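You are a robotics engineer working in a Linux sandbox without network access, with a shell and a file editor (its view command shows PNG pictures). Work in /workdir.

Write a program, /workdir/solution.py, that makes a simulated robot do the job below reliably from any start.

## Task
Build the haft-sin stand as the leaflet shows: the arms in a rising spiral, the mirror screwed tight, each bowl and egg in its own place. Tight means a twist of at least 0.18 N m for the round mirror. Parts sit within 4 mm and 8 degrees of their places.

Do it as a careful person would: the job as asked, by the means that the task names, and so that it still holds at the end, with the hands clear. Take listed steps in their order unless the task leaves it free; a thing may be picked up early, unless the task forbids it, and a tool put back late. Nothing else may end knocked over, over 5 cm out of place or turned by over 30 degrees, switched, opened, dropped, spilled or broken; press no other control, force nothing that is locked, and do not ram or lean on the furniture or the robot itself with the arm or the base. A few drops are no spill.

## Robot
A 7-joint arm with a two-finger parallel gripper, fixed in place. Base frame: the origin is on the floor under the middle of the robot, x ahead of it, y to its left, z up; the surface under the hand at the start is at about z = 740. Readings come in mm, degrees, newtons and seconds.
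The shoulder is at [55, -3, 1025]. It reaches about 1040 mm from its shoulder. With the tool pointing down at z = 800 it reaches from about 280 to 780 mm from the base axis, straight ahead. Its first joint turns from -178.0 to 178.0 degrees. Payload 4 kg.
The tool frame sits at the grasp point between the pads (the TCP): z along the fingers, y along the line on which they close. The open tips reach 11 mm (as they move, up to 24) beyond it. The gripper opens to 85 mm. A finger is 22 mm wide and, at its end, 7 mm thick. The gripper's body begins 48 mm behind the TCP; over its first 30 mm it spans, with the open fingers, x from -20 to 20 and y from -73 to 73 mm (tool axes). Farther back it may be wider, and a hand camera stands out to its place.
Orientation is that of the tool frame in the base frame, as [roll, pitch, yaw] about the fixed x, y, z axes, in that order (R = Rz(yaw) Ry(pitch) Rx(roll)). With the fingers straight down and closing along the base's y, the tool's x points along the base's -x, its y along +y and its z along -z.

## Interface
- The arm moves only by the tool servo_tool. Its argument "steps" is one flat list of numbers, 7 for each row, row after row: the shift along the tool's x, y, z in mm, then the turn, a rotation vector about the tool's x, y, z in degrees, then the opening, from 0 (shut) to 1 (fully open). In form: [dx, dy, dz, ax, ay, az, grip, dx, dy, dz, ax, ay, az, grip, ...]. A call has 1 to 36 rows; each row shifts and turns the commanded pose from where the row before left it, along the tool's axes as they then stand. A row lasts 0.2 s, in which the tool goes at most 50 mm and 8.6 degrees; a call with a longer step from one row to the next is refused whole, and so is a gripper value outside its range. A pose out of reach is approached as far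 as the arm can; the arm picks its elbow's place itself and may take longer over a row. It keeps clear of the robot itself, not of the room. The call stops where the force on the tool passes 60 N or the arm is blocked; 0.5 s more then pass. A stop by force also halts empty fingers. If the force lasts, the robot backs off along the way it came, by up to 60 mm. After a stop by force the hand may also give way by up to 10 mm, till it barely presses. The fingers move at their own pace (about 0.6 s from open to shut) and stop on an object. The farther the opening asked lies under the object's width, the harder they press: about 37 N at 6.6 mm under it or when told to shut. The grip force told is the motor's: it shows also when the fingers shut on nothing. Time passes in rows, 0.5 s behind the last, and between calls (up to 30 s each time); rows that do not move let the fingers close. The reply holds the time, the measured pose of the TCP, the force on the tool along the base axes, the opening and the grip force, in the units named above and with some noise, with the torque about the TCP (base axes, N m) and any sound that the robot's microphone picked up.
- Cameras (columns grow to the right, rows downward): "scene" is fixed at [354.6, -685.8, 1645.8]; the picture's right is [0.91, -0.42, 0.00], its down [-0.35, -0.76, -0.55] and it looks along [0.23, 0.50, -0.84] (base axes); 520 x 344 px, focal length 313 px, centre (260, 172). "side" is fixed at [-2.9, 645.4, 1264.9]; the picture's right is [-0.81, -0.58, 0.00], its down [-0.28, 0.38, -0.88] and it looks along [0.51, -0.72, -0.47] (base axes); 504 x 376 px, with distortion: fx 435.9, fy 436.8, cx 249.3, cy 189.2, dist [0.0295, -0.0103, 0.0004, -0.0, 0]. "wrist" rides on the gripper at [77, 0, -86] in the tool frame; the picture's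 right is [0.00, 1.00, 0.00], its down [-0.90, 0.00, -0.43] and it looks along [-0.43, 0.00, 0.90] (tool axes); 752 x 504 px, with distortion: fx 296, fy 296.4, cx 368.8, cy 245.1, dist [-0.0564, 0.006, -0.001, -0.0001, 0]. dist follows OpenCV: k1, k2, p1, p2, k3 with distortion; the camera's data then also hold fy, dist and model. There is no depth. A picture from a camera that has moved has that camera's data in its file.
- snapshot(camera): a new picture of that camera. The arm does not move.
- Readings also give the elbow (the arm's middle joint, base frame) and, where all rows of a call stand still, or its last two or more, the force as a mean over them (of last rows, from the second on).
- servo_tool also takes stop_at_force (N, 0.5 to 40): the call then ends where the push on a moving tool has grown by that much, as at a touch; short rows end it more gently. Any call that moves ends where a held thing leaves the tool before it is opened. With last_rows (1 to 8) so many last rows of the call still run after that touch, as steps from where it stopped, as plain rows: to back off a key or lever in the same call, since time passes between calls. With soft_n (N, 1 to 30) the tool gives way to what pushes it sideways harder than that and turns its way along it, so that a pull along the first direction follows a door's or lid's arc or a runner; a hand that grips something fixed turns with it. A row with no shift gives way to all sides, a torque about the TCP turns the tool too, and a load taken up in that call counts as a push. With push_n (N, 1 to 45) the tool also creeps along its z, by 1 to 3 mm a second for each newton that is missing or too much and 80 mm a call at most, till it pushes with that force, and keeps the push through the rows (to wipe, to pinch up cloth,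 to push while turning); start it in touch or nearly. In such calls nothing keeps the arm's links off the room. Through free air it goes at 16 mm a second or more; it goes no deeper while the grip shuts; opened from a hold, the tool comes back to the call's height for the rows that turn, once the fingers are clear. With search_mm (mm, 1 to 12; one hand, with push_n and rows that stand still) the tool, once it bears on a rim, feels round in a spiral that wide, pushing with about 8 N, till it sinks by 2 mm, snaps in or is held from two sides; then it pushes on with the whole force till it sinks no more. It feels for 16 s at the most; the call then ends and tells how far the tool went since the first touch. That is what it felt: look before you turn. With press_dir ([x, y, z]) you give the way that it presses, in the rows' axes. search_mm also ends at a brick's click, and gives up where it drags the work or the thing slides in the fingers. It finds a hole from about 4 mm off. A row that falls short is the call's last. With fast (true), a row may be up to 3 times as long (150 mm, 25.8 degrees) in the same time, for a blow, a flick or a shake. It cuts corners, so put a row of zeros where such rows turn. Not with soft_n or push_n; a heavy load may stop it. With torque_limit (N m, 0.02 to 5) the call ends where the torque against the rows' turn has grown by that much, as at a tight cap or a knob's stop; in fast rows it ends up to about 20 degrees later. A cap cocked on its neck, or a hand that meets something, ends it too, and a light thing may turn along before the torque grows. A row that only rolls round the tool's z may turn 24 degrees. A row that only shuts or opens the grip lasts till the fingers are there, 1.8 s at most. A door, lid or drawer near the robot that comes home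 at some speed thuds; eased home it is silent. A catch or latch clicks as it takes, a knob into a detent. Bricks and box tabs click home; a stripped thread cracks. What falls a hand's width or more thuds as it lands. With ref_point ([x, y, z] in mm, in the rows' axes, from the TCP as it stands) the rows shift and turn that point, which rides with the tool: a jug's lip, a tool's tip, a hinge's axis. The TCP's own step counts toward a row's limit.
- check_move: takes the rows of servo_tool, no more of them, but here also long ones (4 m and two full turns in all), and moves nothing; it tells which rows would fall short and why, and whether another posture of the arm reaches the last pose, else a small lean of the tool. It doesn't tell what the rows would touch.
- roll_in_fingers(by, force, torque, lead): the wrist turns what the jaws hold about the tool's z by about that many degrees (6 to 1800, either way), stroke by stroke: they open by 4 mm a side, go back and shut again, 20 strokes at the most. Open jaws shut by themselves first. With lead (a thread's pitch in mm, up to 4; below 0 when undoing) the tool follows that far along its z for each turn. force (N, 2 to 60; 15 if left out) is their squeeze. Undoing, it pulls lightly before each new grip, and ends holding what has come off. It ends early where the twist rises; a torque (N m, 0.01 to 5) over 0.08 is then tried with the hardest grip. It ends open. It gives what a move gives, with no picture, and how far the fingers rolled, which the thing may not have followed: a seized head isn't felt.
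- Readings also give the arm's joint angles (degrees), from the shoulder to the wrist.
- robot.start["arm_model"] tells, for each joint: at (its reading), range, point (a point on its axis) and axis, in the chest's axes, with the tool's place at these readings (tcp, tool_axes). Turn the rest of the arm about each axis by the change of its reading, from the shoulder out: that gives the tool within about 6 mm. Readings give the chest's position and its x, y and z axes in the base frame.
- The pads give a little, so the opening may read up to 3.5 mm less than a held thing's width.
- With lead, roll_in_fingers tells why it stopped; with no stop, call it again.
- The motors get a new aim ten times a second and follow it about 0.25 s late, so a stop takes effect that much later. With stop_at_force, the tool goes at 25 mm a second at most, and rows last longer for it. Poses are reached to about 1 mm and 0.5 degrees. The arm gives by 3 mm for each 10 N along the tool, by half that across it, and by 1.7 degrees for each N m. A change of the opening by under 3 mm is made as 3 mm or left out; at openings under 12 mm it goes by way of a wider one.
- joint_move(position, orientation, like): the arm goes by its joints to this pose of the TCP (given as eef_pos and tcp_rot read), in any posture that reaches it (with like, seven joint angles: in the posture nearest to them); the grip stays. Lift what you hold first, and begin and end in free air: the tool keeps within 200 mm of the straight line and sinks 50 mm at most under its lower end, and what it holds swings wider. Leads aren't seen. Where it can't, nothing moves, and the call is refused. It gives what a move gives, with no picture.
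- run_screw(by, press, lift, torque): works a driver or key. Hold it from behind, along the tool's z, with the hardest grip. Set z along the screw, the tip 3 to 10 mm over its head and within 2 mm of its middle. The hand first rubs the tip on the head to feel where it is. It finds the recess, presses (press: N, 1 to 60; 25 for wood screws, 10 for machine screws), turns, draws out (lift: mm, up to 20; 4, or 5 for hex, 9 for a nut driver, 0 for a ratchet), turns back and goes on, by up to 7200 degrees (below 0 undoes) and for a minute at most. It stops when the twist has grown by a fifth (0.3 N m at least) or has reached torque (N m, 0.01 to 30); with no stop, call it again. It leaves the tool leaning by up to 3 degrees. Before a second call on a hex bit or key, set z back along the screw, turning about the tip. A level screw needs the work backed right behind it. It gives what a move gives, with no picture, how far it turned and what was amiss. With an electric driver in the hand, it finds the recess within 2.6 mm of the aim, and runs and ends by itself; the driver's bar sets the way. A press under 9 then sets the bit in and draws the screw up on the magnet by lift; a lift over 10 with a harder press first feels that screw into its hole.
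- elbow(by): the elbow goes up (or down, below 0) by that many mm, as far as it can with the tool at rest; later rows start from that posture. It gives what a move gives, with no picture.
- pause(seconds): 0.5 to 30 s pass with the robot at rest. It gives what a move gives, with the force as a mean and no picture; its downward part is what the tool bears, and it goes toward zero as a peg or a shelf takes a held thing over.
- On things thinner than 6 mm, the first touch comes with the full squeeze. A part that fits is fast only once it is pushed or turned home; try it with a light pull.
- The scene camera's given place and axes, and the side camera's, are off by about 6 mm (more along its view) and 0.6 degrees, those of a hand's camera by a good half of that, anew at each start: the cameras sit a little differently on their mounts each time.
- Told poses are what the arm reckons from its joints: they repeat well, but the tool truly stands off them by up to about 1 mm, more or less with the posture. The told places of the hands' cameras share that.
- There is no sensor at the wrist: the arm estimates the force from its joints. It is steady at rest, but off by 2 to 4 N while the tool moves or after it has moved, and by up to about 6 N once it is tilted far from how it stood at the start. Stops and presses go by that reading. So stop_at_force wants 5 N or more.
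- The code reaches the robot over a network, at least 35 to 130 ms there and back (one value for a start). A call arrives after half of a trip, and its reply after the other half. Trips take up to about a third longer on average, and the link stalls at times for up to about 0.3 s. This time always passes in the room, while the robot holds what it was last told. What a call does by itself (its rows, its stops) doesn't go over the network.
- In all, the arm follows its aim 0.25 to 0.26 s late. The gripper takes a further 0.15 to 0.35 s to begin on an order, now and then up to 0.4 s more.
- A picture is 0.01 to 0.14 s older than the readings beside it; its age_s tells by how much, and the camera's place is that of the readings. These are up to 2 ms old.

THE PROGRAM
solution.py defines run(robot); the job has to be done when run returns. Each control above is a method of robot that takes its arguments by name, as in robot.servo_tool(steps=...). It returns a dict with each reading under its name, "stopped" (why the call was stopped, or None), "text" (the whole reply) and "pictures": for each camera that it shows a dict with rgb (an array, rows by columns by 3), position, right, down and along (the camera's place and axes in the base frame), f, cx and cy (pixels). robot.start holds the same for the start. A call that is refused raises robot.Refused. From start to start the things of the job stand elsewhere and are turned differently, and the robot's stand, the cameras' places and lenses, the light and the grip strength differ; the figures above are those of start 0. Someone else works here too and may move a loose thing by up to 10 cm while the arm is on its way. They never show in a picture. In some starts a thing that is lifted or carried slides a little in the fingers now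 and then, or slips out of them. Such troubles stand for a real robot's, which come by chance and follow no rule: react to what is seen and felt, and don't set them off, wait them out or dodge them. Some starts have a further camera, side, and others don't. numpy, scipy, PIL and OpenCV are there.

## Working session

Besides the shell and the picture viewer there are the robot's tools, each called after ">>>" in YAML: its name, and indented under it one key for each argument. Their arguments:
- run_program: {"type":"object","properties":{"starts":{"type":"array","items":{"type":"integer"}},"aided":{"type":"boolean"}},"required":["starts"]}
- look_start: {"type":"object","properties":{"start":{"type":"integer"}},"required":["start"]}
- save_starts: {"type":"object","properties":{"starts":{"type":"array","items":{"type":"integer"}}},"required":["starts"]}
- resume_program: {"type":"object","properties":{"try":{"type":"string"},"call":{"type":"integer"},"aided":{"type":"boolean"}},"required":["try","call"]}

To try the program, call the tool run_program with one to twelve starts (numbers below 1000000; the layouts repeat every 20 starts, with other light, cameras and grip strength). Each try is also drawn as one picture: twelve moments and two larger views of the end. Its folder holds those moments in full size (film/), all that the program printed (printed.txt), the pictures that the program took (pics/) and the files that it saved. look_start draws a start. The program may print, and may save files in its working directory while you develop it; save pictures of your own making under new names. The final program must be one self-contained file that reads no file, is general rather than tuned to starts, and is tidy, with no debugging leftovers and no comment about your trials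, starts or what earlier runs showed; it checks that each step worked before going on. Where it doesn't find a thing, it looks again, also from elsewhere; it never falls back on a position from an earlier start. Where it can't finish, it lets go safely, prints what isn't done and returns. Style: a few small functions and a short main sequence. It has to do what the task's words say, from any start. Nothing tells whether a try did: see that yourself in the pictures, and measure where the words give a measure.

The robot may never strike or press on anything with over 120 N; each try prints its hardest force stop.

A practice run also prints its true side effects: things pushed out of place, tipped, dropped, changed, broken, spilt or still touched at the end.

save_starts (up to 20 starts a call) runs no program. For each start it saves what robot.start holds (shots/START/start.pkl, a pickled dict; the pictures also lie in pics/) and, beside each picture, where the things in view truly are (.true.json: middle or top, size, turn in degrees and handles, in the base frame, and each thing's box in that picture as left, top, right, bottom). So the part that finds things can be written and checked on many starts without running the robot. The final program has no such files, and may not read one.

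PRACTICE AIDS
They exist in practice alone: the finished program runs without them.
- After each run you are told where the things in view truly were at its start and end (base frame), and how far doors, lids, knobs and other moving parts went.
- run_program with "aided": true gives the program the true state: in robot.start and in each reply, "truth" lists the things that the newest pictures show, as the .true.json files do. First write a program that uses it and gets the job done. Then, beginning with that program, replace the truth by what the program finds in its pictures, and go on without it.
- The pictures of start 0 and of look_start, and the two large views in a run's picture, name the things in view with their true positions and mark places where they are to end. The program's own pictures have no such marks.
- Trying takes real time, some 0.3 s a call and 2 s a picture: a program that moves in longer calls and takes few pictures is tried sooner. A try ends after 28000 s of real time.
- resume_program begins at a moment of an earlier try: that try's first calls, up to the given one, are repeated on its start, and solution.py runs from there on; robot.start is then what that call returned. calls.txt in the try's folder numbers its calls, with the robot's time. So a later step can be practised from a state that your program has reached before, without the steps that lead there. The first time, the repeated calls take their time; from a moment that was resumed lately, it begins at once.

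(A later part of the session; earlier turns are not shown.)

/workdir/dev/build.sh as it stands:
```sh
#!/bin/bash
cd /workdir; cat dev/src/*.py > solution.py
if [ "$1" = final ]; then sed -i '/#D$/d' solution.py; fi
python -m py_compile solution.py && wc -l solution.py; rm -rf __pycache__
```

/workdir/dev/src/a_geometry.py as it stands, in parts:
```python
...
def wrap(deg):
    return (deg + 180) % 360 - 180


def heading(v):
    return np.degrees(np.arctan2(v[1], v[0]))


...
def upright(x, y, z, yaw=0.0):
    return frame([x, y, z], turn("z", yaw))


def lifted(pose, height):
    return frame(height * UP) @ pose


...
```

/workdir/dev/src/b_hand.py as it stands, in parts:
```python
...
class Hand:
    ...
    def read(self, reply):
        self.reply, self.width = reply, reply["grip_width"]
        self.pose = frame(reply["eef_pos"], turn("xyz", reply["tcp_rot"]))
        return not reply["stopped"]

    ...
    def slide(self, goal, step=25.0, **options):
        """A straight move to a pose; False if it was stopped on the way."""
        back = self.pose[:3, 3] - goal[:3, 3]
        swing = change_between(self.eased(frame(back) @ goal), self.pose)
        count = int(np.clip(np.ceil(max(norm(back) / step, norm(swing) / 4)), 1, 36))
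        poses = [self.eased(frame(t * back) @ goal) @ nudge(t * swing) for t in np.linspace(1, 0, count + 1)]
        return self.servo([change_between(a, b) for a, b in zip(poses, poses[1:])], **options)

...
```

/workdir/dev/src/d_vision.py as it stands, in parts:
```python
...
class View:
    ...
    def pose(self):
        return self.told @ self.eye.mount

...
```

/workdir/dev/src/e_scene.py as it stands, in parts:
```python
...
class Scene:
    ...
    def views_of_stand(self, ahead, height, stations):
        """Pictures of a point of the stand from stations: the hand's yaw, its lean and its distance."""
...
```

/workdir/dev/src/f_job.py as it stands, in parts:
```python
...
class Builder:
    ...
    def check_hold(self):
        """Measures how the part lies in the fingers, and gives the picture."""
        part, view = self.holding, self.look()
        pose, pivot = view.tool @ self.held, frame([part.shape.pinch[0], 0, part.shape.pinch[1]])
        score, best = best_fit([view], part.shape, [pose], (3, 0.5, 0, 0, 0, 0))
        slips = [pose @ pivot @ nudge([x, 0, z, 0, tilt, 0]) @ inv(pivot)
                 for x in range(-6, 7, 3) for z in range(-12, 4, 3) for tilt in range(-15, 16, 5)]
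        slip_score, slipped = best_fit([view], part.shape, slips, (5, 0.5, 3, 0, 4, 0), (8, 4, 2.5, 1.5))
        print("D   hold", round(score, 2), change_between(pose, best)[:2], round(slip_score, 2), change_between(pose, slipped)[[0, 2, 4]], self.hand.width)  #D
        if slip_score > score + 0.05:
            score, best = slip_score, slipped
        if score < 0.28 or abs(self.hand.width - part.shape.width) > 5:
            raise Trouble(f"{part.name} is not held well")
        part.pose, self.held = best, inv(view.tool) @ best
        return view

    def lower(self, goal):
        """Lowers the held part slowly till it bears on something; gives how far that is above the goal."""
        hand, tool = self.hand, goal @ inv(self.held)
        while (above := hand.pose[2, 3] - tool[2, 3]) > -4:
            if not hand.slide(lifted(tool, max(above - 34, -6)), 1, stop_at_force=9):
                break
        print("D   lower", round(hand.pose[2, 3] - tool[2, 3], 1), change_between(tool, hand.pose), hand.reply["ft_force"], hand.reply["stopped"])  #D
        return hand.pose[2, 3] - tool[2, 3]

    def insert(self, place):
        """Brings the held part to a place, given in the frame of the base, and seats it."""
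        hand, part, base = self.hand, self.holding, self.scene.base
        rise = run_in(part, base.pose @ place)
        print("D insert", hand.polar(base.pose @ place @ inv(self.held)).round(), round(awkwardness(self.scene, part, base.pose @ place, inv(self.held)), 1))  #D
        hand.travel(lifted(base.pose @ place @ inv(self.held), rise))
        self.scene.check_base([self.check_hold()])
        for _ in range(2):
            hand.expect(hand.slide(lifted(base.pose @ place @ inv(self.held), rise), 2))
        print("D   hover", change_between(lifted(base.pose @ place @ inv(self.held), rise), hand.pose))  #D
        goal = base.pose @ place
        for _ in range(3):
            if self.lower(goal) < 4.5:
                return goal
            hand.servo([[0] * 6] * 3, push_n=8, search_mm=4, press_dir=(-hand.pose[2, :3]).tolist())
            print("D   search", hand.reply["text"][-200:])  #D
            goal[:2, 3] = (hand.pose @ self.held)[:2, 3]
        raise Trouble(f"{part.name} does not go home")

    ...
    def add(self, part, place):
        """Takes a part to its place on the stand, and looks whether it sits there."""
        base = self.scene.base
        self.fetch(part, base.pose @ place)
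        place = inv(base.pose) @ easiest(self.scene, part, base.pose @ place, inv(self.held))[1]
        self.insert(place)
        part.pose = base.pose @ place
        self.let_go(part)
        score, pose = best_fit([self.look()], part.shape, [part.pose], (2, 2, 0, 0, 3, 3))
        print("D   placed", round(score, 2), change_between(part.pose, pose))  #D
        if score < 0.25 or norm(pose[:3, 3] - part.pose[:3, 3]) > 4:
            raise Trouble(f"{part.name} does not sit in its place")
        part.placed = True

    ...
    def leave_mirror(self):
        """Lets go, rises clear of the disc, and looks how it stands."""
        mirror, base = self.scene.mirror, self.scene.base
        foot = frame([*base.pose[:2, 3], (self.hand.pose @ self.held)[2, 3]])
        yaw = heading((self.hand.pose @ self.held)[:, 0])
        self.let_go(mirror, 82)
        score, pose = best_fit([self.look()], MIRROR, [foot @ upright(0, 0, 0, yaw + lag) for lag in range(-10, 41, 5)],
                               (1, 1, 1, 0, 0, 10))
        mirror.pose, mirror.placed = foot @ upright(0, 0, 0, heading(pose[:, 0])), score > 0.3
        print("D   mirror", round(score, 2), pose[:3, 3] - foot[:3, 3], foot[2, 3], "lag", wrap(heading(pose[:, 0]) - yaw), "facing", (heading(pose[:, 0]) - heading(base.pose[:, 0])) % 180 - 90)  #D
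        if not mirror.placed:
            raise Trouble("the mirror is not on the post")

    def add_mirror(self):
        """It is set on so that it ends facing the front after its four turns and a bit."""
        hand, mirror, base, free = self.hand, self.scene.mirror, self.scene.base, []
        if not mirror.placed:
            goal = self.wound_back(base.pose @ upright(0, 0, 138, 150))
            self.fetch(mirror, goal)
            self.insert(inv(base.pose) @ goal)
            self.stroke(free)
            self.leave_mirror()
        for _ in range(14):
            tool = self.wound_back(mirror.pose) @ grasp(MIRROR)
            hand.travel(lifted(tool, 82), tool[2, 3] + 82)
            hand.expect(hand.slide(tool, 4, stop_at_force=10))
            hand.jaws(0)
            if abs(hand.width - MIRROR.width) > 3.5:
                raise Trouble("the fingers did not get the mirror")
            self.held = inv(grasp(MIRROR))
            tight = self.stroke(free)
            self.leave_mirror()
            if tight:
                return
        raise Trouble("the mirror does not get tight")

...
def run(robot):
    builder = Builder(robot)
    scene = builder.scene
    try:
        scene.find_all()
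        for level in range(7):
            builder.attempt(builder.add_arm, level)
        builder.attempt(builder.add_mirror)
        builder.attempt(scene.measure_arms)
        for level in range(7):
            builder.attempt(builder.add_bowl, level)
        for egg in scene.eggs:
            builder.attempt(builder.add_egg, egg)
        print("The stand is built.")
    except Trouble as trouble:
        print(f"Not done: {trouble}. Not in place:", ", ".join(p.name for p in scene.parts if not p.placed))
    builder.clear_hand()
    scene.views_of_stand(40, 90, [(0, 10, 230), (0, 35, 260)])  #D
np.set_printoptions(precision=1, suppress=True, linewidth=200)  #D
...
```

View /workdir/runs/024_start0/film.png

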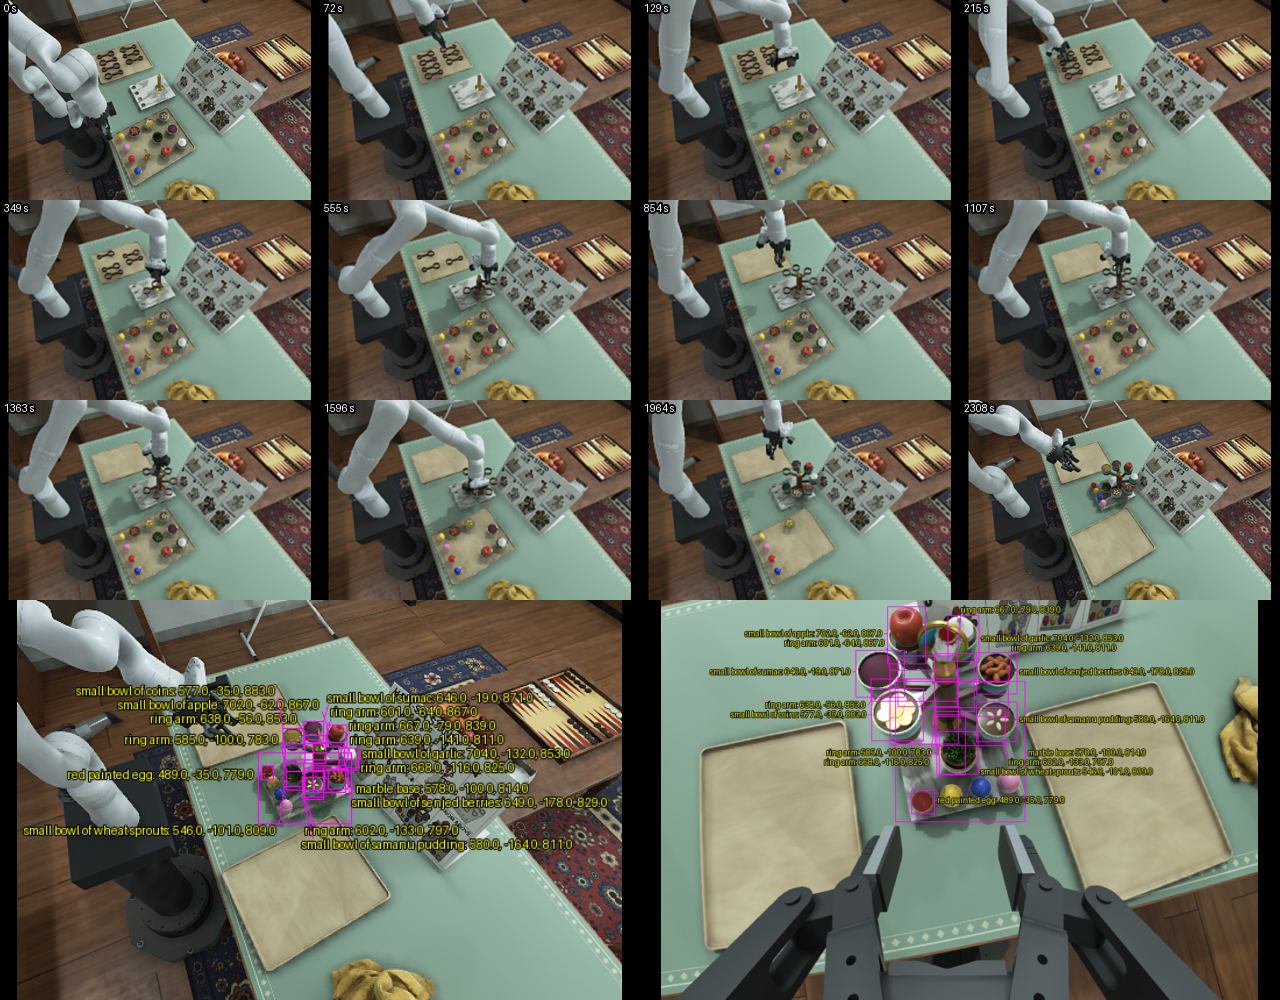

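```bash
cd /workdir && cut -c1-190 runs/024_start0/printed.txt | sed 's/stopped in row.*/STOP/' | head -175
```

```text
D base [0.9 0.9 0.3 0.4 0.3]
D calibrated [ 628.3  -98.4 -177.8] [ 1.7 -1.   0.8 -0.1  0.2  0.2] 0.9
D arm 0.77 [456.  251.4 179.9]; D arm 0.76 [365.9 188.4  -0.2]; D arm 0.76 [620.2 187.9 179.8]; D arm 0.74 [366.2 314.9  -0.2]; D arm 0.74 [530.1 251.4  -0.1]; D arm 0.74 [620.3 314.4 179.8]
D egg 0.88 [ 337.2 -495.5    0. ]; D egg 0.88 [ 325.1 -369.8    0. ]; D egg 0.87 [ 319.3 -306.9    0. ]; D egg 0.85 [ 331.5 -432.5    0. ]; 
D yellow egg 4; D blue egg 3; D red egg 2; D pink egg 5; 
D uts 0.84 [ 574.4 -377.     0. ]; D uts 0.83 [ 566.4 -291.     0. ]; D uts 0.79 [ 390.  -307.5    0. ]; D uts 0.77 [ 479.8 -299.8    0. ]; D uts 0.76 [ 582.8 -464.1    0. ]; D uts 0.65 [ 48
D sprouts 3; D samanu 3; D senjed 3; D garlic 4; D apple 4; D sumac 3; D coins 4; 
D ror 0.59 [ 404.9 -450.    95.6]; 
D pick an arm 3.7 [431.  36. 774. 180.  10. 144.]
D   locate 0.72 [-0.1 -0.1 -0. ]
D   locate 0.65 [ 0.1 -0.2  0. ]
D   grip 10.0 36.7 [ 0.   0.6  0.3  0.5  0.1 -0. ]
D insert [ 532.  -11.  804.  180.   10. -167.] 3.1
D   hold 0.76 [0.1 0.5] 0.76 [0.1 0.3 0.2] 10.0
D   base 490 0.92 [ 0.4 -0.1 -0. ]
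D   hover [ 0.1  0.5 -0.2  0.2 -0.4  0.1]
D   lower -0.1 [ 0.2  0.   0.1 -0.2  0.2  0. ] [3.4, -1.9, -0.5] STOP
D   placed 0.65 [-0.7  0.1  0.   0.   2.8 -0.5]
D pick an arm 0.7 [605.  31. 772. 180.   0. 149.]
D   locate 0.73 [-0.  -0.2 -0. ]
D   locate 0.65 [0.2 0.  0.1]
D   grip 10.0 36.6 [ 0.5 -0.6 -0.1  0.4  0.1 -0.1]
D insert [ 558.  -14.  816.  180.    0. -113.] 5.3
D   hold 0.68 [-0.3  0.4] 0.68 [-0.4  0.2  0.3] 10.0
D   base 535 0.92 [-0.1  0.   0. ]
D   hover [-0.1  0.  -1.1  0.1 -0.2 -0.2]
D   lower -0.3 [ 0.   0.1  0.3 -0.1 -0.2 -0.1] [0.8, -0.7, 1.1] STOP
D   placed 0.66 [-0.6 -0.1  0.  -0.   2.7  0.1]
D pick an arm 0.8 [374.  20. 772. 180.   0. 160.]
D   locate 0.73 [ 0.2 -0.3  0.2]
D   locate 0.68 [-0.2  0.   0. ]
D   grip 10.0 36.4 [-0.7  0.1 -0.2 -0.2  0.2  0.4]
D insert [596. -14. 830. 180.   0. -61.] 6.2
D   hold 0.71 [ 1.2 -0.3] 0.71 [1.1 0.4 0.4] 10.0
D   base 384 0.89 [-0.2  0.1  0. ]
D   hover [ 0.2 -0.2  0.1 -0.1  0.2  0.3]
D   lower -0.5 [ 0.2 -0.   0.5 -0.2 -0.5 -0.3] [1.7, -1.3, 1.1] STOP
D   placed 0.71 [-0.6 -0.2  0.   0.   2.5  0. ]
D pick an arm 0.8 [571.  26. 772. 180.   0. 154.]
D   locate 0.71 [-0.   0.3 -0.1]
D   locate 0.67 [ 0.3  0.  -0. ]
D   grip 10.0 36.5 [-0.3 -0.1  0.2  0.3 -0.1 -0.3]
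D insert [619. -11. 844. 180.   0. 167.] 4.4
D   hold 0.73 [-0.5 -0.6] 0.73 [-0.6  0.4  0.1] 10.0
D   base 239 0.91 [ 0.2 -0.1 -0.1]
D   hover [ 0.4 -0.1 -0.9 -0.  -0.3 -0.1]
D   lower -4.4 [0.2 0.2 4.4 0.2 0.1 0. ] [-6.7, 0.8, 22.1] None
D   placed 0.63 [-0.2  0.   0.  -0.   2.4  0. ]
D pick an arm 0.7 [470.  42. 772. 180.   0. 138.]
D   locate 0.73 [0.  0.1 0. ]
D   locate 0.7 [-0.1 -0.   0. ]
D   grip 10.0 36.8 [ 0.6  0.1 -0.3  0.2 -0.1  0.1]
D insert [ 611.   -7.  858.  180.    0. -145.] 4.4
D   hold 0.68 [ 0.9 -0.3] 0.68 [ 0.8  0.2 -0. ] 10.0
D   base 237 0.88 [-0.3 -0.3  0.1]
D   hover [ 0.7  0.1 -0.9  0.   0.  -0.2]
D   lower -4.5 [ 0.3  0.3  4.5 -0.  -0.1 -0. ] [-5.2, -0.5, 21.8] None
D   placed 0.73 [-0.4 -0.1  0.  -0.   2.5  0. ]
D pick an arm 0.8 [396.  28. 772. 180.   0. 151.]
D   locate 0.72 [-0.2  0.1  0. ]
D   locate 0.67 [ 0.2  0.  -0. ]
D   grip 10.0 36.8 [ 0.4 -0.  -0.   0.1  0.4  0.1]
D insert [579.  -6. 872. 180.   0. -95.] 6.2
D   hold 0.67 [-0.4  0.3] 0.68 [-0.3 -0.1 -0.4] 10.0
D   base 414 0.9 [ 0.5  0.3 -0. ]
D   hover [ 0.5 -0.8 -0.3 -0.2  0.4  0. ]
D   lower 0.1 [ 0.2 -0.1 -0.1 -0.1  0.1  0.1] [0.5, -2.6, 0.1] STOP
D   placed 0.73 [-0.2 -0.1  0.   0.   2.6  0.1]
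D pick an arm 0.8 [550.  20. 772. 180.   0. 160.]
D   locate 0.74 [ 0.2 -0.3  0. ]
D   locate 0.64 [0.  0.1 0.1]
D   grip 10.0 37.2 [0.2 0.2 0.1 0.3 0.1 0.1]
D insert [544.  -7. 886. 180.   0. 138.] 5.3
D   hold 0.64 [-0.3  0.3] 0.64 [-0.3  0.9  0.3] 10.0
D   base 461 0.91 [-0.3 -0.1  0. ]
D   hover [ 0.   0.9 -0.   0.2  0.3 -0. ]
D   lower -4.8 [-0.2  0.3  4.8 -0.2 -0.3  0.1] [-2.4, -0.1, 13.2] None
D   placed 0.75 [-0.5  0.   0.  -0.   5.4 -0.1]
D pick the mirror 9.2 [567. -53. 778. 180.   0. -32.]
D   locate 0.59 [ 0.1 -0.5 -1.3]
D   locate 0.65 [-0.2  0.1  1.3]
D   grip 28.0 37.6 [-0.  -0.2 -0.2 -0.   0.3  0.2]
D insert [577. -10. 910. 180.   0. 162.] 0.0
D   hold 0.41 [-0.7  0.5] 0.43 [-0.9 -0.1  0.9] 28.0
D   base 299 0.9 [-0.1 -0.   0. ]
D   hover [-0.5 -0.1  0.  -0.1 -0.4  0. ]
D   lower -0.2 [ 0.3 -0.1  0.2 -0.1  0.1  0. ] [0.2, -0.7, -1.5] STOP
D 0.14 D 0.14 D 0.21 D -0.04 D 0.10 D -0.02 D z 909.5 [4.3, -2.3, 2.4] 28.0
D   mirror 0.57 [-0.  -0.2  0.2] 877.4867882169716 lag -0.2798857272514965 facing 59.59338602071924
D 0.12 D 0.16 D 0.19 D 0.13 D 0.04 D 0.15 D z 909.4 [-0.9, -0.3, 4.1] 28.0
D   mirror 0.58 [-0.2 -0.2 -0.3] 877.3838338643889 lag -0.2738486706495564 facing 59.39942307732116
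D 0.17 D 0.23 D -0.02 D 0.04 D 0.11 D 0.06 D z 909.4 [1.4, 0.2, 3.0] 28.0
D   mirror 0.57 [ 0.1 -0.2 -0.9] 877.3834437527548 lag 0.024855791183739484 facing 59.29812753915448
D 0.10 D 0.09 D 0.44 D 0.19 D 0.04 D 0.10 D 0.12 D z 907.2 [-1.1, -0.7, 4.5] 28.0
D   mirror 0.56 [ 0.2 -0.2  0.6] 875.1838338643889 lag -0.003694374597046135 facing 59.26957737337369
D 0.21 D 0.06 D 0.18 D 0.07 D 0.21 D 0.13 D z 906.0 [1.6, -0.1, 4.8] 28.0
D   mirror 0.54 [ 0.1 -0.4  1.4] 873.9836388085719 lag 0.7919955762482687 facing 60.165267324219
D 0.15 D 0.18 D 0.13 D 0.17 D 0.08 D 0.17 D z 905.5 [2.4, -1.2, 3.0] 28.0
D   mirror 0.56 [-0.1 -0.1  1.1] 873.4836388085719 lag 0.6401816360871635 facing 60.81345338405788
D 0.03 D 0.12 D 0.09 D 0.21 D 0.10 D 0.07 D z 905.1 [0.8, -0.2, 6.3] 28.0
D   mirror 0.57 [ 0.2 -0.1  1.3] 873.0835900448033 lag 1.0034148852042506 facing 62.076686633175
D 0.23 D 0.01 D 0.20 D 0.08 D -0.09 D 0.27 D z 904.4 [1.6, -1.6, 4.9] 28.0
D   mirror 0.53 [ 0.3 -0.4  1.6] 872.3834925167462 lag 0.2964826113278889 facing 62.36975435929861
D 0.30 D 0.14 D 0.35 D 0.08 D 0.32 D 0.62 D tight 0.1315 [-179.8, 0.1, 41.1] 904.6
D   mirror 0.64 [ 0.3 -0.2  1.8] 872.5836388085719 lag 31.562115796835826 facing -19.564612455193412
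D   base 1188 0.89 [-0.4  0.4 -0.1]
D arm 0.71 [ 0.1  0.1  0.   0.  -0.4 -0.7]
D arm 0.78 [-0.1  0.   0.  -0.  -0.2 -0.9]
D arm 0.8 [-0.3  0.1  0.   0.  -0.1 -1.2]
D arm 0.74 [-0.2 -0.1  0.  -0.  -0.  -0.7]
D arm 0.86 [-0.1  0.4  0.   0.   0.  -1.4]
D arm 0.87 [-0.1  0.3  0.   0.   0.  -1.9]
D arm 0.81 [-0.   0.4  0.   0.   0.1 -2.4]
D pick sprouts 0.8 [ 575.  -42.  787.  180.    0. -108.]
D   locate 0.57 [0.5 0.4 0. ]
D   locate 0.55 [-0.1  0.   0. ]
D   grip 56.0 36.8 [-0.1 -0.2  0.   0.2  0.   0. ]
D insert [ 497.  -12.  825.  180.    0. -146.] 2.0
D   hold 0.47 [0.1 0.7] 0.53 [-3.8  4.1 -5. ] 56.0
D   base 548 0.88 [ 0.1 -0.  -0. ]
D   hover [ 0.6  0.5 -0.1 -0.   0.3 -0.1]
D   lower 11.9 [ -0.4   0.3 -11.9  -0.3  -0.1  -0.1] [0.7, -0.1, -0.8] STOP
D   search on: [-0.2, 0.0, 1024.8]
chest axes: [[1.0, 0.0, 0.0], [0.0, 1.0, 0.0], [0.0, 0.0, 1.0]]
STOP
D   lower 1.3 [ 0.3  0.2 -1.3  0.1 -0.4  0.1] [1.4, -1.2, 0.2] STOP
D   placed 0.52 [-2.2  0.1  0.  -0.   5.6  0. ]
D pick samanu 0.8 [ 584.  -30.  787.  180.    0. -120.]
D   locate 0.86 [0.7 0.6 0. ]
D   locate 0.87 [0.1 0.  0. ]
D   grip 56.0 37.0 [ 1.1 -0.3 -0.6  0.  -0.2  0.1]
D insert [544. -18. 838. 180.   0. -80.] 9.0
D   hold 0.82 [-0.5  0.4] 0.82 [-0.6 -0.4 -0.2] 56.0
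D   base 334 0.87 [-0.1 -0.2  0. ]
D   hover [-0.9 -0.1 -0.4  0.1  0.1 -0.1]
D   lower -4.3 [ 0.5 -0.6  4.3  0.1 -0.1 -0.1] [-7.9, -0.1, 35.0] None
D   placed 0.89 [ 2.8  0.4  0.   0.  -2.1 -0. ]
D pick senjed 2.4 [ 450.  -43.  787.  180.    6. -117.]
D   locate 0.85 [-0.7  1.2 -0. ]
D   locate 0.87 [ 0.3  0.1 -0. ]
D   grip 55.2 36.5 [-0.4 -0.6 -0.5  0.1  0.2 -0.1]
D insert [613. -17. 852. 180.   6. 169.] 3.5
D   hold 0.74 [-0.4  0.6] 0.75 [-0.3  0.2 -0. ] 55.2
D   base 76 0.75 [ 0.3 -0.  -0. ]
D   hover [ 0.7  0.1  0.3 -0.1 -0.   0.3]
D   lower -4.1 [-1.3  0.4  4.3 -0.3 -0.4  0.1] [-7.1, 1.6, 33.9] None
D   placed 0.79 [ 0.9 -0.6  0.   0.  -1.5 -0. ]
D pick garlic 0.8 [ 699.  -42.  787.  180.    0. -158.]
D   locate 0.83 [0.5 0.1 0. ]
D   locate 0.76 [-0.1 -0.1  0. ]
D   grip 56.0 36.8 [-0.2  0.5 -0.9  0.   0.  -0.4]
D insert [ 656.  -12.  866.  180.    0. -136.] 0.6
D   hold 0.62 [0.5 0.5] 0.61 [ 1.1 -0.2 -1. ] 56.0
D   base 170 0.81 [-0.3  0.   0.1]
D   hover [ 0.8  0.3  0.6  0.  -0.   0.1]
D   lower -4.1 [-1.  -0.6  4.1  0.6 -0.2  0. ] [-6.6, 0.2, 33.4] None
D   placed 0.77 [ 1.4  0.9  0.   0.  -1.5  0. ]
D pick apple 0.6 [ 642.  -47.  787.  180.    0. -113.]
D   locate 0.71 [ 0.3  0.2 -0. ]
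D   locate 0.69 [-0.1 -0.1 -0. ]
D   grip 55.6 37.2 [ 0.6  0.1  0.1 -0.2  0.1 -0.2]
D insert [645.  -5. 880. 180.   0. 148.] 2.5
D   hold 0.53 [-1.4  0.2] 0.53 [-0.7  0.3 -0.8] 55.6
D   base 140 0.84 [-0.2  0.2  0. ]
D   hover [ 0.7  0.   0.5  0.4 -0.1 -0.1]
D   lower -5.0 [-1.2  0.5  5.  -0.2 -0.5  0.2] [-6.0, -0.6, 34.8] None
D   placed 0.53 [ 1.5 -0.2  0.   0.  -1.5  0. ]
D pick sumac 0.6 [ 638.  -36.  787.  180.    0. -124.]
D   locate 0.86 [ 0.7  0.8 -0. ]
D   locate 0.88 [-0.3  0.1 -0. ]
D   grip 55.6 36.5 [-0.5  0.5  0.5  0.2 -0.  -0.2]
D insert [587.  -2. 894. 180.   0. -46.] 4.4
D   hold 0.8 [ 0.8 -0.1] 0.79 [ 1.9  1.2 -0.6] 55.6
D   hover [-0.1 -0.4  0.4 -0.2 -0.1 -0. ]
D   lower -6.4 [ 0.6 -0.5  6.4 -0.1  0.1 -0. ] [3.5, 0.5, 34.8] None
```

```bash
cd /workdir/dev && python - <<'EOF'
p='src/f_job.py'; s=open(p).read()
s=s.replace('''> -4:
            if not hand.slide(lifted(tool, max(above - 34, -6)), 1, stop_at_force=9):''','''> -6:
            if not hand.slide(lifted(tool, above - 34 if above > 46 else 12 if above > 23 else -12), 1, stop_at_force=9):''')
s=s.replace('''hand.reply["ft_force"], hand.reply["stopped"])  #D''','''hand.reply["ft_force"], bool(hand.reply["stopped"]))  #D''')
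s=s.replace("if slip_score > score + 0.05:","if slip_score > score + 0.1:")
s=s.replace("[part.pose], (2, 2, 0, 0, 3, 3))","[part.pose], (2, 2, 0, 0, 0, 3))")
s=s.replace('''hand.reply["text"][-200:])  #D''','''str(hand.reply["stopped"])[:150])  #D''')
s=s.replace("upright(0, 0, 138, 150)","upright(0, 0, 138, 168)")
s=s.replace('''pose[:3, 3] - foot[:3, 3], foot[2, 3], "lag", wrap(heading(pose[:, 0]) - yaw), "facing", (heading(pose[:, 0]) - heading(base.pose[:, 0])) % 180 - 90)''','''pose[:3, 3] - foot[:3, 3], "z, lag, facing", np.array([foot[2, 3], wrap(heading(pose[:, 0]) - yaw), (heading(pose[:, 0]) - heading(base.pose[:, 0])) % 180 - 90]))''')
s=s.replace('''    scene.views_of_stand(40, 90, [(0, 10, 230), (0, 35, 260)])  #D''','''    scene.views_of_stand(40, 90, [(0, 10, 230), (0, 25, 230)])  #D''')
# debug output goes to a file
s+='''_log = open("log.txt", "w")  #D
_print = print  #D
def print(*a, **k):  #D
    _print(*a, **k, file=_log, flush=True)  #D
    if a and not str(a[0]).startswith("D"): _print(*a, **k)  #D
'''
open(p,'w').write(s)
EOF
./build.sh
```

```text
973 solution.py
```

>>> run_program:
  starts: [1,2,3,4,5,6]

```text
start 1: the program ran to its end; ended at 2318 s after 1105 calls; force stops 0; side effects: none; picture: runs/025_start1/film.png
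truly, at the start (base frame, mm): marble base middle [460.0, 453.0, 814.0], turned -49.0 degrees; ring arm middle [117.0, 606.0, 753.0], turned -137.0 degrees; ring arm middle [158.0, 558.0, 753.0], turned 43.0 degrees; ring arm middle [203.0, 514.0, 753.0], turned -137.0 degrees; ring arm middle [72.0, 651.0, 753.0], turned 43.0 degrees; ring arm middle [193.0, 764.0, 753.0], turned -137.0 degrees; ring arm middle [235.0, 717.0, 753.0], turned 43.0 degrees; ring arm middle [280.0, 672.0, 753.0], turned -137.0 degrees; small bowl of garlic middle [771.0, 198.0, 776.0], turned -45.0 degrees; small bowl of wheat sprouts middle [648.0, 198.0, 774.0], turned -45.0 degrees; small bowl of samanu pudding middle [650.0, 321.0, 762.0], turned -45.0 degrees; small bowl of senjed berries middle [524.0, 198.0, 766.0], turned -45.0 degrees; small bowl of apple middle [708.0, 136.0, 776.0], turned -45.0 degrees; small bowl of sumac middle [710.0, 260.0, 766.0], turned -45.0 degrees; small bowl of coins middle [587.0, 259.0, 764.0], turned -45.0 degrees; red painted egg middle [556.0, 63.0, 773.0], turned -45.0 degrees
truly, at the end (base frame, mm): marble base middle [460.0, 452.0, 814.0], turned -50.0 degrees; ring arm middle [480.0, 523.0, 853.0], turned 115.0 degrees; ring arm middle [541.0, 494.0, 825.0], turned 13.0 degrees; ring arm middle [456.0, 494.0, 867.0], turned 166.0 degrees; ring arm middle [517.0, 523.0, 839.0], turned 64.0 degrees; ring arm middle [465.0, 456.0, 783.0], turned -141.0 degrees; ring arm middle [533.0, 457.0, 811.0], turned -38.0 degrees; ring arm middle [499.0, 440.0, 797.0], turned -89.0 degrees; small bowl of garlic middle [578.0, 502.0, 853.0], turned -36.0 degrees; small bowl of wheat sprouts middle [435.0, 433.0, 809.0], turned -46.0 degrees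; small bowl of samanu pudding middle [499.0, 403.0, 811.0], turned -85.0 degrees; small bowl of senjed berries middle [563.0, 433.0, 829.0], turned -85.0 degrees; small bowl of apple middle [534.0, 557.0, 867.0], turned -176.0 degrees; small bowl of sumac middle [464.0, 558.0, 871.0], turned 65.0 degrees; small bowl of coins middle [418.0, 504.0, 883.0], turned -85.0 degrees; red painted egg middle [349.0, 449.0, 779.0], turned -136.0 degrees
The stand is built.

start 2: the program ran to its end; ended at 2352 s after 1121 calls; force stops 0; side effects: none; picture: runs/025_start2/film.png
truly, at the start (base frame, mm): marble base middle [381.0, 480.0, 814.0], turned -69.0 degrees; ring arm middle [29.0, 612.0, 753.0], turned -136.0 degrees; ring arm middle [70.0, 565.0, 753.0], turned 44.0 degrees; ring arm middle [116.0, 521.0, 753.0], turned -136.0 degrees; ring arm middle [-17.0, 657.0, 753.0], turned 44.0 degrees; ring arm middle [104.0, 771.0, 753.0], turned -136.0 degrees; ring arm middle [146.0, 724.0, 753.0], turned 44.0 degrees; ring arm middle [191.0, 680.0, 753.0], turned -136.0 degrees; small bowl of garlic middle [663.0, 214.0, 776.0], turned -44.0 degrees; small bowl of wheat sprouts middle [540.0, 211.0, 774.0], turned -44.0 degrees; small bowl of samanu pudding middle [540.0, 335.0, 762.0], turned -44.0 degrees; small bowl of senjed berries middle [417.0, 209.0, 766.0], turned -44.0 degrees; small bowl of apple middle [602.0, 151.0, 776.0], turned -44.0 degrees; small bowl of sumac middle [602.0, 274.0, 766.0], turned -44.0 degrees; small bowl of coins middle [478.0, 272.0, 764.0], turned -44.0 degrees; red painted egg middle [451.0, 75.0, 773.0], turned -44.0 degrees
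truly, at the end (base frame, mm): marble base middle [381.0, 479.0, 814.0], turned -69.0 degrees; ring arm middle [424.0, 540.0, 853.0], turned 96.0 degrees; ring arm middle [472.0, 492.0, 825.0], turned -6.0 degrees; ring arm middle [391.0, 520.0, 867.0], turned 147.0 degrees; ring arm middle [452.0, 460.0, 811.0], turned -57.0 degrees; ring arm middle [387.0, 482.0, 783.0], turned -160.0 degrees; ring arm middle [459.0, 528.0, 839.0], turned 45.0 degrees; ring arm middle [415.0, 455.0, 797.0], turned -108.0 degrees; small bowl of garlic middle [510.0, 489.0, 853.0], turned 17.0 degrees; small bowl of wheat sprouts middle [352.0, 468.0, 809.0], turned -4.0 degrees; small bowl of samanu pudding middle [403.0, 419.0, 811.0], turned -34.0 degrees; small bowl of senjed berries middle [473.0, 428.0, 829.0], turned -44.0 degrees; small bowl of apple middle [487.0, 554.0, 867.0], turned -103.0 degrees; small bowl of sumac middle [420.0, 579.0, 871.0], turned -104.0 degrees; small bowl of coins middle [360.0, 541.0, 883.0], turned -44.0 degrees; red painted egg middle [275.0, 513.0, 779.0], turned -74.0 degrees
Trouble: an arm does not go home
The stand is built.

start 3: the program ran to its end; ended at 1215 s after 501 calls; force stops 0; side effects: none; picture: runs/025_start3/film.png
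truly, at the start (base frame, mm): marble base middle [569.0, 92.0, 814.0], turned -88.0 degrees; ring arm middle [382.0, 438.0, 753.0], turned -172.0 degrees; ring arm middle [388.0, 375.0, 753.0], turned 8.0 degrees; ring arm middle [400.0, 313.0, 753.0], turned -172.0 degrees; ring arm middle [370.0, 500.0, 753.0], turned 8.0 degrees; ring arm middle [535.0, 524.0, 753.0], turned -172.0 degrees; ring arm middle [542.0, 461.0, 753.0], turned 8.0 degrees; ring arm middle [553.0, 398.0, 753.0], turned -172.0 degrees; small bowl of garlic middle [568.0, -298.0, 776.0], turned -90.0 degrees; small bowl of wheat sprouts middle [480.0, -211.0, 774.0], turned -90.0 degrees; small bowl of samanu pudding middle [569.0, -125.0, 762.0], turned -90.0 degrees; small bowl of senjed berries middle [393.0, -124.0, 766.0], turned -90.0 degrees; small bowl of apple middle [480.0, -298.0, 776.0], turned -90.0 degrees; small bowl of sumac middle [568.0, -212.0, 766.0], turned -90.0 degrees; small bowl of coins middle [481.0, -125.0, 764.0], turned -90.0 degrees; red painted egg middle [320.0, -242.0, 773.0], turned -90.0 degrees
truly, at the end (base frame, mm): marble base middle [569.0, 92.0, 814.0], turned -88.0 degrees; ring arm middle [575.0, 92.0, 782.0], turned -178.0 degrees; ring arm middle [388.0, 375.0, 753.0], turned 8.0 degrees; ring arm middle [410.0, 314.0, 753.0], turned -171.0 degrees; ring arm middle [370.0, 500.0, 753.0], turned 8.0 degrees; ring arm middle [535.0, 524.0, 753.0], turned -172.0 degrees; ring arm middle [542.0, 461.0, 753.0], turned 8.0 degrees; ring arm middle [553.0, 399.0, 753.0], turned -172.0 degrees; small bowl of garlic middle [568.0, -298.0, 776.0], turned -90.0 degrees; small bowl of wheat sprouts middle [480.0, -211.0, 774.0], turned -90.0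 degrees; small bowl of samanu pudding middle [569.0, -125.0, 762.0], turned -90.0 degrees; small bowl of senjed berries middle [393.0, -124.0, 766.0], turned -90.0 degrees; small bowl of apple middle [480.0, -298.0, 776.0], turned -90.0 degrees; small bowl of sumac middle [568.0, -212.0, 766.0], turned -90.0 degrees; small bowl of coins middle [481.0, -125.0, 764.0], turned -90.0 degrees; red painted egg middle [320.0, -242.0, 773.0], turned -90.0 degrees
Trouble: a move was stopped (the held thing left the tool; the commanded pose is now the measured one)
Trouble: an arm does not go home
Trouble: an arm does not go home
Trouble: an arm does not go home
Not done: an arm does not go home. Not in place: an arm, an arm, an arm, an arm, an arm, an arm, an arm, the mirror, sprouts, samanu, senjed, garlic, apple, sumac, coins, yellow egg, blue egg, red egg, pink egg

start 4: the program ran to its end; ended at 2271 s after 1096 calls; force stops 0; side effects: none; picture: runs/025_start4/film.png
truly, at the start (base frame, mm): marble base middle [558.0, -91.0, 814.0], turned -100.0 degrees; ring arm middle [390.0, 284.0, 753.0], turned -179.0 degrees; ring arm middle [389.0, 220.0, 753.0], turned 1.0 degrees; ring arm middle [392.0, 157.0, 753.0], turned -179.0 degrees; ring arm middle [386.0, 347.0, 753.0], turned 1.0 degrees; ring arm middle [552.0, 350.0, 753.0], turned -179.0 degrees; ring arm middle [551.0, 287.0, 753.0], turned 1.0 degrees; ring arm middle [555.0, 224.0, 753.0], turned -179.0 degrees; small bowl of garlic middle [579.0, -508.0, 776.0], turned -92.0 degrees; small bowl of wheat sprouts middle [494.0, -418.0, 774.0], turned -92.0 degrees; small bowl of samanu pudding middle [585.0, -335.0, 762.0], turned -92.0 degrees; small bowl of senjed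 berries middle [409.0, -329.0, 766.0], turned -92.0 degrees; small bowl of apple middle [491.0, -505.0, 776.0], turned -92.0 degrees; small bowl of sumac middle [582.0, -421.0, 766.0], turned -92.0 degrees; small bowl of coins middle [497.0, -332.0, 764.0], turned -92.0 degrees; red painted egg middle [333.0, -444.0, 773.0], turned -92.0 degrees
truly, at the end (base frame, mm): marble base middle [559.0, -91.0, 814.0], turned -100.0 degrees; ring arm middle [610.0, -143.0, 811.0], turned -88.0 degrees; ring arm middle [626.0, -60.0, 853.0], turned 65.0 degrees; ring arm middle [575.0, -128.0, 797.0], turned -139.0 degrees; ring arm middle [650.0, -89.0, 839.0], turned 14.0 degrees; ring arm middle [588.0, -60.0, 867.0], turned 117.0 degrees; ring arm middle [643.0, -125.0, 825.0], turned -37.0 degrees; ring arm middle [565.0, -91.0, 783.0], turned 170.0 degrees; small bowl of garlic middle [674.0, -148.0, 853.0], turned -42.0 degrees; small bowl of wheat sprouts middle [528.0, -84.0, 809.0], turned -52.0 degrees; small bowl of samanu pudding middle [547.0, -154.0, 811.0], turned 138.0 degrees; small bowl of senjed berries middle [612.0, -181.0, 829.0], turned -142.0 degrees; small bowl of apple middle [688.0, -80.0, 867.0], turned -152.0 degrees; small bowl of sumac middle [643.0, -24.0, 871.0], turned -12.0 degrees; small bowl of coins middle [571.0, -26.0, 883.0], turned -131.0 degrees; red painted egg middle [485.0, -8.0, 779.0], turned 59.0 degrees
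The stand is built.

start 5: the program ran to its end; ended at 2613 s after 1294 calls; force stops 0; side effects: none; picture: runs/025_start5/film.png
truly, at the start (base frame, mm): marble base middle [435.0, 533.0, 814.0], turned -51.0 degrees; ring arm middle [53.0, 645.0, 753.0], turned -139.0 degrees; ring arm middle [93.0, 596.0, 753.0], turned 41.0 degrees; ring arm middle [136.0, 549.0, 753.0], turned -139.0 degrees; ring arm middle [10.0, 692.0, 753.0], turned 41.0 degrees; ring arm middle [137.0, 800.0, 753.0], turned -139.0 degrees; ring arm middle [176.0, 751.0, 753.0], turned 41.0 degrees; ring arm middle [219.0, 704.0, 753.0], turned -139.0 degrees; small bowl of garlic middle [712.0, 247.0, 776.0], turned -49.0 degrees; small bowl of wheat sprouts middle [588.0, 254.0, 774.0], turned -49.0 degrees; small bowl of samanu pudding middle [598.0, 377.0, 762.0], turned -49.0 degrees; small bowl of senjed berries middle [465.0, 262.0, 766.0], turned -49.0 degrees; small bowl of apple middle [645.0, 189.0, 776.0], turned -49.0 degrees; small bowl of sumac middle [655.0, 312.0, 766.0], turned -49.0 degrees; small bowl of coins middle [532.0, 320.0, 764.0], turned -49.0 degrees; red painted egg middle [488.0, 126.0, 773.0], turned -49.0 degrees
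truly, at the end (base frame, mm): marble base middle [435.0, 532.0, 814.0], turned -52.0 degrees; ring arm middle [432.0, 575.0, 867.0], turned 164.0 degrees; ring arm middle [517.0, 571.0, 825.0], turned 11.0 degrees; ring arm middle [508.0, 535.0, 811.0], turned -40.0 degrees; ring arm middle [457.0, 603.0, 853.0], turned 113.0 degrees; ring arm middle [440.0, 536.0, 783.0], turned -142.0 degrees; ring arm middle [495.0, 602.0, 839.0], turned 62.0 degrees; ring arm middle [474.0, 519.0, 797.0], turned -91.0 degrees; small bowl of garlic middle [555.0, 579.0, 853.0], turned -62.0 degrees; small bowl of wheat sprouts middle [410.0, 513.0, 809.0], turned -33.0 degrees; small bowl of samanu pudding middle [474.0, 482.0, 811.0], turned -41.0 degrees; small bowl of senjed berries middle [538.0, 511.0, 829.0], turned -91.0 degrees; small bowl of apple middle [512.0, 635.0, 867.0], turned 19.0 degrees; small bowl of sumac middle [655.0, 312.0, 766.0], turned -49.0 degrees; small bowl of coins middle [532.0, 320.0, 764.0], turned -49.0 degrees; red painted egg middle [488.0, 126.0, 773.0], turned -49.0 degrees
Trouble: a move was stopped (stopped in row 20: the force on the tool changed by as much as was asked; the commanded pose now lies on the row's line, as far along as the tool got)
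Trouble: apple does not sit in its place
Trouble: apple is not to be seen
Trouble: apple is not to be seen
Trouble: apple is not to be seen
Not done: apple is not to be seen. Not in place: apple, sumac, coins, yellow egg, blue egg, red egg, pink egg

start 6: the program ran to its end; ended at 2439 s after 1154 calls; force stops 0; side effects: none; picture: runs/025_start6/film.png
truly, at the start (base frame, mm): marble base middle [420.0, 443.0, 814.0], turned -41.0 degrees; ring arm middle [81.0, 589.0, 753.0], turned -144.0 degrees; ring arm middle [116.0, 536.0, 753.0], turned 36.0 degrees; ring arm middle [155.0, 486.0, 753.0], turned -144.0 degrees; ring arm middle [43.0, 639.0, 753.0], turned 36.0 degrees; ring arm middle [178.0, 736.0, 753.0], turned -144.0 degrees; ring arm middle [213.0, 683.0, 753.0], turned 36.0 degrees; ring arm middle [252.0, 633.0, 753.0], turned -144.0 degrees; small bowl of garlic middle [725.0, 175.0, 776.0], turned -41.0 degrees; small bowl of wheat sprouts middle [602.0, 166.0, 774.0], turned -41.0 degrees; small bowl of samanu pudding middle [595.0, 289.0, 762.0], turned -41.0 degrees; small bowl of senjed berries middle [479.0, 156.0, 766.0], turned -41.0 degrees; small bowl of apple middle [667.0, 109.0, 776.0], turned -41.0 degrees; small bowl of sumac middle [660.0, 232.0, 766.0], turned -41.0 degrees; small bowl of coins middle [537.0, 223.0, 764.0], turned -41.0 degrees; red painted egg middle [521.0, 24.0, 773.0], turned -41.0 degrees
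truly, at the end (base frame, mm): marble base middle [420.0, 442.0, 814.0], turned -42.0 degrees; ring arm middle [461.0, 437.0, 797.0], turned -80.0 degrees; ring arm middle [465.0, 521.0, 839.0], turned 73.0 degrees; ring arm middle [409.0, 482.0, 867.0], turned 177.0 degrees; ring arm middle [492.0, 459.0, 811.0], turned -28.0 degrees; ring arm middle [424.0, 447.0, 783.0], turned -131.0 degrees; ring arm middle [493.0, 497.0, 825.0], turned 23.0 degrees; ring arm middle [428.0, 515.0, 853.0], turned 125.0 degrees; small bowl of garlic middle [528.0, 512.0, 853.0], turned -33.0 degrees; small bowl of wheat sprouts middle [399.0, 419.0, 809.0], turned -145.0 degrees; small bowl of samanu pudding middle [468.0, 399.0, 811.0], turned -163.0 degrees; small bowl of senjed berries middle [525.0, 442.0, 829.0], turned -79.0 degrees; small bowl of apple middle [476.0, 559.0, 867.0], turned -103.0 degrees; small bowl of sumac middle [407.0, 547.0, 871.0], turned 37.0 degrees; small bowl of coins middle [372.0, 485.0, 883.0], turned -83.0 degrees; red painted egg middle [310.0, 423.0, 779.0], turned -134.0 degrees
Trouble: sprouts is not where it was
Trouble: red egg is not where it was
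The stand is built.
```

```bash
cd /workdir && ls runs/025_start3; cut -c1-200 runs/025_start3/log.txt | grep -v '^D uts\|^D egg\|^D yellow\|^D sprouts\|^D ror' | head -90
```

```text
calls.txt
film
film.png
log.txt
pics
printed.txt
solution.py
D base [0.9 0.9 0.3 0.3 0.3]
D calibrated [ 617.6   93.5 -178. ] [-2.5  3.  -5.3  0.1  0.1 -0.1] 0.89
D arm 0.74 [ 423.6  443.3 -171.8]; D arm 0.72 [496.8 453.7   8.2]; D arm 0.71 [325.7 492.6   8.1]; D arm 0.71 [ 576.8  529.3 -171.7]; D arm 0.71 [ 441.7  318.2 -171.8]; D arm 0.7 [ 594.9  404.1 -171.8
D pick an arm 5.2 [539.  54. 774. 180.  15. 134.]
D   locate 0.67 [-0.8  1.1 -0. ]
D   locate 0.6 [-0.3 -0.  -0. ]
D   grip 10.0 44.8 [-0.   0.2  0.8  0.3  0.4 -0.1]
D insert [518.  10. 804. 180.  15. 172.] 4.5
Trouble: a move was stopped (the held thing left the tool; the commanded pose is now the measured one)
D time 220.8 [ 569.9   91.8 1010.4] 0.0
D base 0.85 [-0.  -0.3  0.   0.   0.   0. ]
D arm 0.73 [ 441.6  318.2 -171.8]; D arm 0.72 [496.7 453.8   8.2]; D arm 0.71 [ 594.8  404.1 -171.9]; D arm 0.71 [343.5 367.8   8.3]; D arm 0.71 [325.6 492.7   8.2]; D arm 0.7 [ 576.8  529.2 -171.7]; 
D arm 0.71 [ 441.6  318.3 -171.8]; D arm 0.7 [343.6 368.    8.2]; D arm 0.69 [325.8 492.9   8.3]; D arm 0.68 [ 595.  404. -172.]; D arm 0.67 [ 577.   528.8 -171.8]; D arm 0.66 [496.9 453.7   8.3]; D a
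D arm 0.69 [343.7 367.9   8.2]; D arm 0.69 [325.8 492.9   8.3]; D arm 0.68 [ 441.8  318.2 -171.9]; D arm 0.67 [ 577.   528.8 -171.8]; D arm 0.66 [496.9 453.7   8.3]; D arm 0.65 [ 595.   404.1 -172. ];
D pick an arm 5.2 [457.  43. 774. 180.  15. 145.]
D   locate 0.65 [-0.2  1.2 -0.1]
D   locate 0.59 [-0.6 -0.2 -0. ]
D   grip 10.0 44.3 [ 0.3 -0.2  0.4 -0.1 -0.4 -0.3]
D insert [518.  10. 804. 180.  15. 172.] 4.5
D   hold 0.14 [0.6 0.2] 0.65 [ 0.2 -8.3 -1.6] 10.0
D   base 414 0.91 [ 0.2  0.8 -0. ]
D   hover [ 0.3  0.2  0.3  0.2  0.1 -0. ]
D   lower 77.5 [-19.5  -0.1 -75.   -0.2   0.3  -0. ] [-0.9, -1.3, 4.9] True
D   search stopped in row 3: it sank and bears again, or is held from two sides; the commanded pose is now the measured one
D   lower 74.6 [-19.8  -0.2 -71.9  -0.4  -2.5   0.1] [3.2, 1.1, 2.9] True
D   search None
D   lower 74.2 [-19.9  -2.1 -71.5  -1.   -2.2  -1.9] [3.4, 1.8, 4.1] True
D   search None
Trouble: an arm does not go home
D time 528.0 [564.2  88.5 884.2] 10.0
D   lower 21.5 [ -7.2  -0.5 -20.3  -0.   -0.1  -0. ] [2.4, 0.8, 2.3] True
D base 0.86 [-0.3 -0.7  0.   0.   0.   0.1]
D arm 0.73 [ 453.   321.4 -170.8]; D arm 0.72 [496.6 453.8   8.2]; D arm 0.72 [ 576.7  529.3 -171.8]; D arm 0.71 [325.6 492.8   8.2]; D arm 0.7 [ 594.8  404.2 -171.8]; D arm 0.69 [343.3 367.9   8.2]; 
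D arm 0.73 [ 453.   321.4 -170.8]; D arm 0.71 [325.8 493.    8.2]; D arm 0.71 [343.6 367.9   8.2]; D arm 0.69 [ 594.9  404.1 -171.8]; D arm 0.68 [ 576.9  529.  -171.8]; D arm 0.66 [496.8 453.8   8.2];
D arm 0.71 [ 453.   321.4 -170.8]; D arm 0.71 [325.8 493.    8.2]; D arm 0.7 [343.5 368.    8.1]; D arm 0.68 [ 576.9  529.  -171.8]; D arm 0.66 [ 595.   404.1 -171.9]; D arm 0.66 [496.8 453.8   8.2]; 
D pick an arm 5.2 [467.  42. 774. 180.  15. 147.]
D   locate 0.67 [-0.5  1.1 -0.1]
D   locate 0.58 [-0.4  0.1 -0.1]
D   grip 10.0 45.4 [ 0.1  0.3 -0.3  0.2  0.2 -0.1]
D insert [519.  10. 804. 180.  15. 172.] 4.5
D   hold 0.63 [-0.3  0. ] 0.63 [-0.4  0.1  0.2] 10.0
D   base 418 0.91 [ 0.4  0.5 -0. ]
D   hover [-0.7  0.5 -0.5 -0.1 -0.3 -0. ]
D   lower 104.9 [ -28.3    0.2 -101.    -0.2   -0.4    0.4] [3.2, -0.9, 3.0] True
D   search stopped in row 3: it sank and bears again, or is held from two sides; the commanded pose is now the measured one
D   lower 93.1 [-22.8  -0.8 -90.3  -0.2  -3.   -0.6] [1.0, -0.9, 1.6] True
D   search stopped in row 3: it sank and bears again, or is held from two sides; the commanded pose is now the measured one
D   lower 87.0 [-20.8   0.  -84.5  -0.3  -3.9   0.3] [1.1, -0.5, 1.4] True
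D   search stopped in row 3: it sank and bears again, or is held from two sides; the commanded pose is now the measured one
Trouble: an arm does not go home
D time 827.8 [568.5  90.7 882.8] 10.0
D   lower -0.6 [ 0.6 -0.2  0.5  0.   0.1  0.1] [2.3, -0.8, 2.1] True
D base 0.83 [-0.5 -0.6  0.   0.   0.   0. ]
D arm 0.74 [ 452.3  321.3 -170.7]; D arm 0.73 [496.9 454.    8.2]; D arm 0.71 [ 594.9  404.3 -171.9]; D arm 0.71 [ 576.9  529.5 -171.8]; D arm 0.71 [325.7 493.    8.2]; D arm 0.7 [343.6 368.1   8.1]; 
D arm 0.74 [ 452.3  321.3 -170.7]; D arm 0.7 [325.8 493.1   8.2]; D arm 0.69 [343.8 367.9   8.3]; D arm 0.69 [ 595.   404.3 -171.9]; D arm 0.68 [ 577.1  529.1 -171.8]; D arm 0.67 [496.8 454.    8.3]; 
D arm 0.72 [ 452.3  321.2 -170.7]; D arm 0.71 [343.7 367.9   8.1]; D arm 0.7 [325.7 493.1   8.2]; D arm 0.68 [ 577.1  529.1 -171.8]; D arm 0.67 [496.8 454.    8.3]; D arm 0.67 [ 594.9  404.3 -171.8]; 
D pick an arm 5.2 [467.  42. 774. 180.  15. 147.]
D   locate 0.66 [-0.2  1.2 -0. ]
D   locate 0.58 [-0.4  0.2 -0. ]
D   grip 10.0 44.8 [ 0.1 -0.2  0.1 -0.2 -0.4  0.1]
D insert [519.  10. 804. 180.  15. 172.] 4.5
D   hold 0.62 [-0.6  0. ] 0.64 [-0.1  0.2 -0.4] 10.0
D   base 428 0.91 [ 0.6  0.7 -0.1]
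D   hover [-0.5 -0.2  1.   0.  -0.   0.2]
D   lower 13.1 [ -3.9  -0.3 -12.5   0.1  -0.5   0.3] [3.0, 0.9, 2.9] True
D   search None
D   lower 11.7 [ -2.6  -0.5 -11.4  -0.4  -0.7  -0.5] [5.3, -0.7, 1.6] True
D   search None
D   lower 11.0 [ -2.5   0.6 -10.7   0.4  -0.9   0.6] [3.1, -1.3, 0.9] True
D   search stopped in row 3: it sank and bears again, or is held from two sides; the commanded pose is now the measured one
Trouble: an arm does not go home
D time 1173.0 [569.7  91.2 815. ] 10.0
Not done: an arm does not go home. Not in place: an arm, an arm, an arm, an arm, an arm, an arm, an arm, the mirror, sprouts, samanu, senjed, garlic, apple, sumac, coins, yellow egg, blue egg, red egg
D   lower -0.9 [ 0.1  0.3  0.9  0.2 -0.3  0. ] [0.0, -1.1, 3.5] True
```

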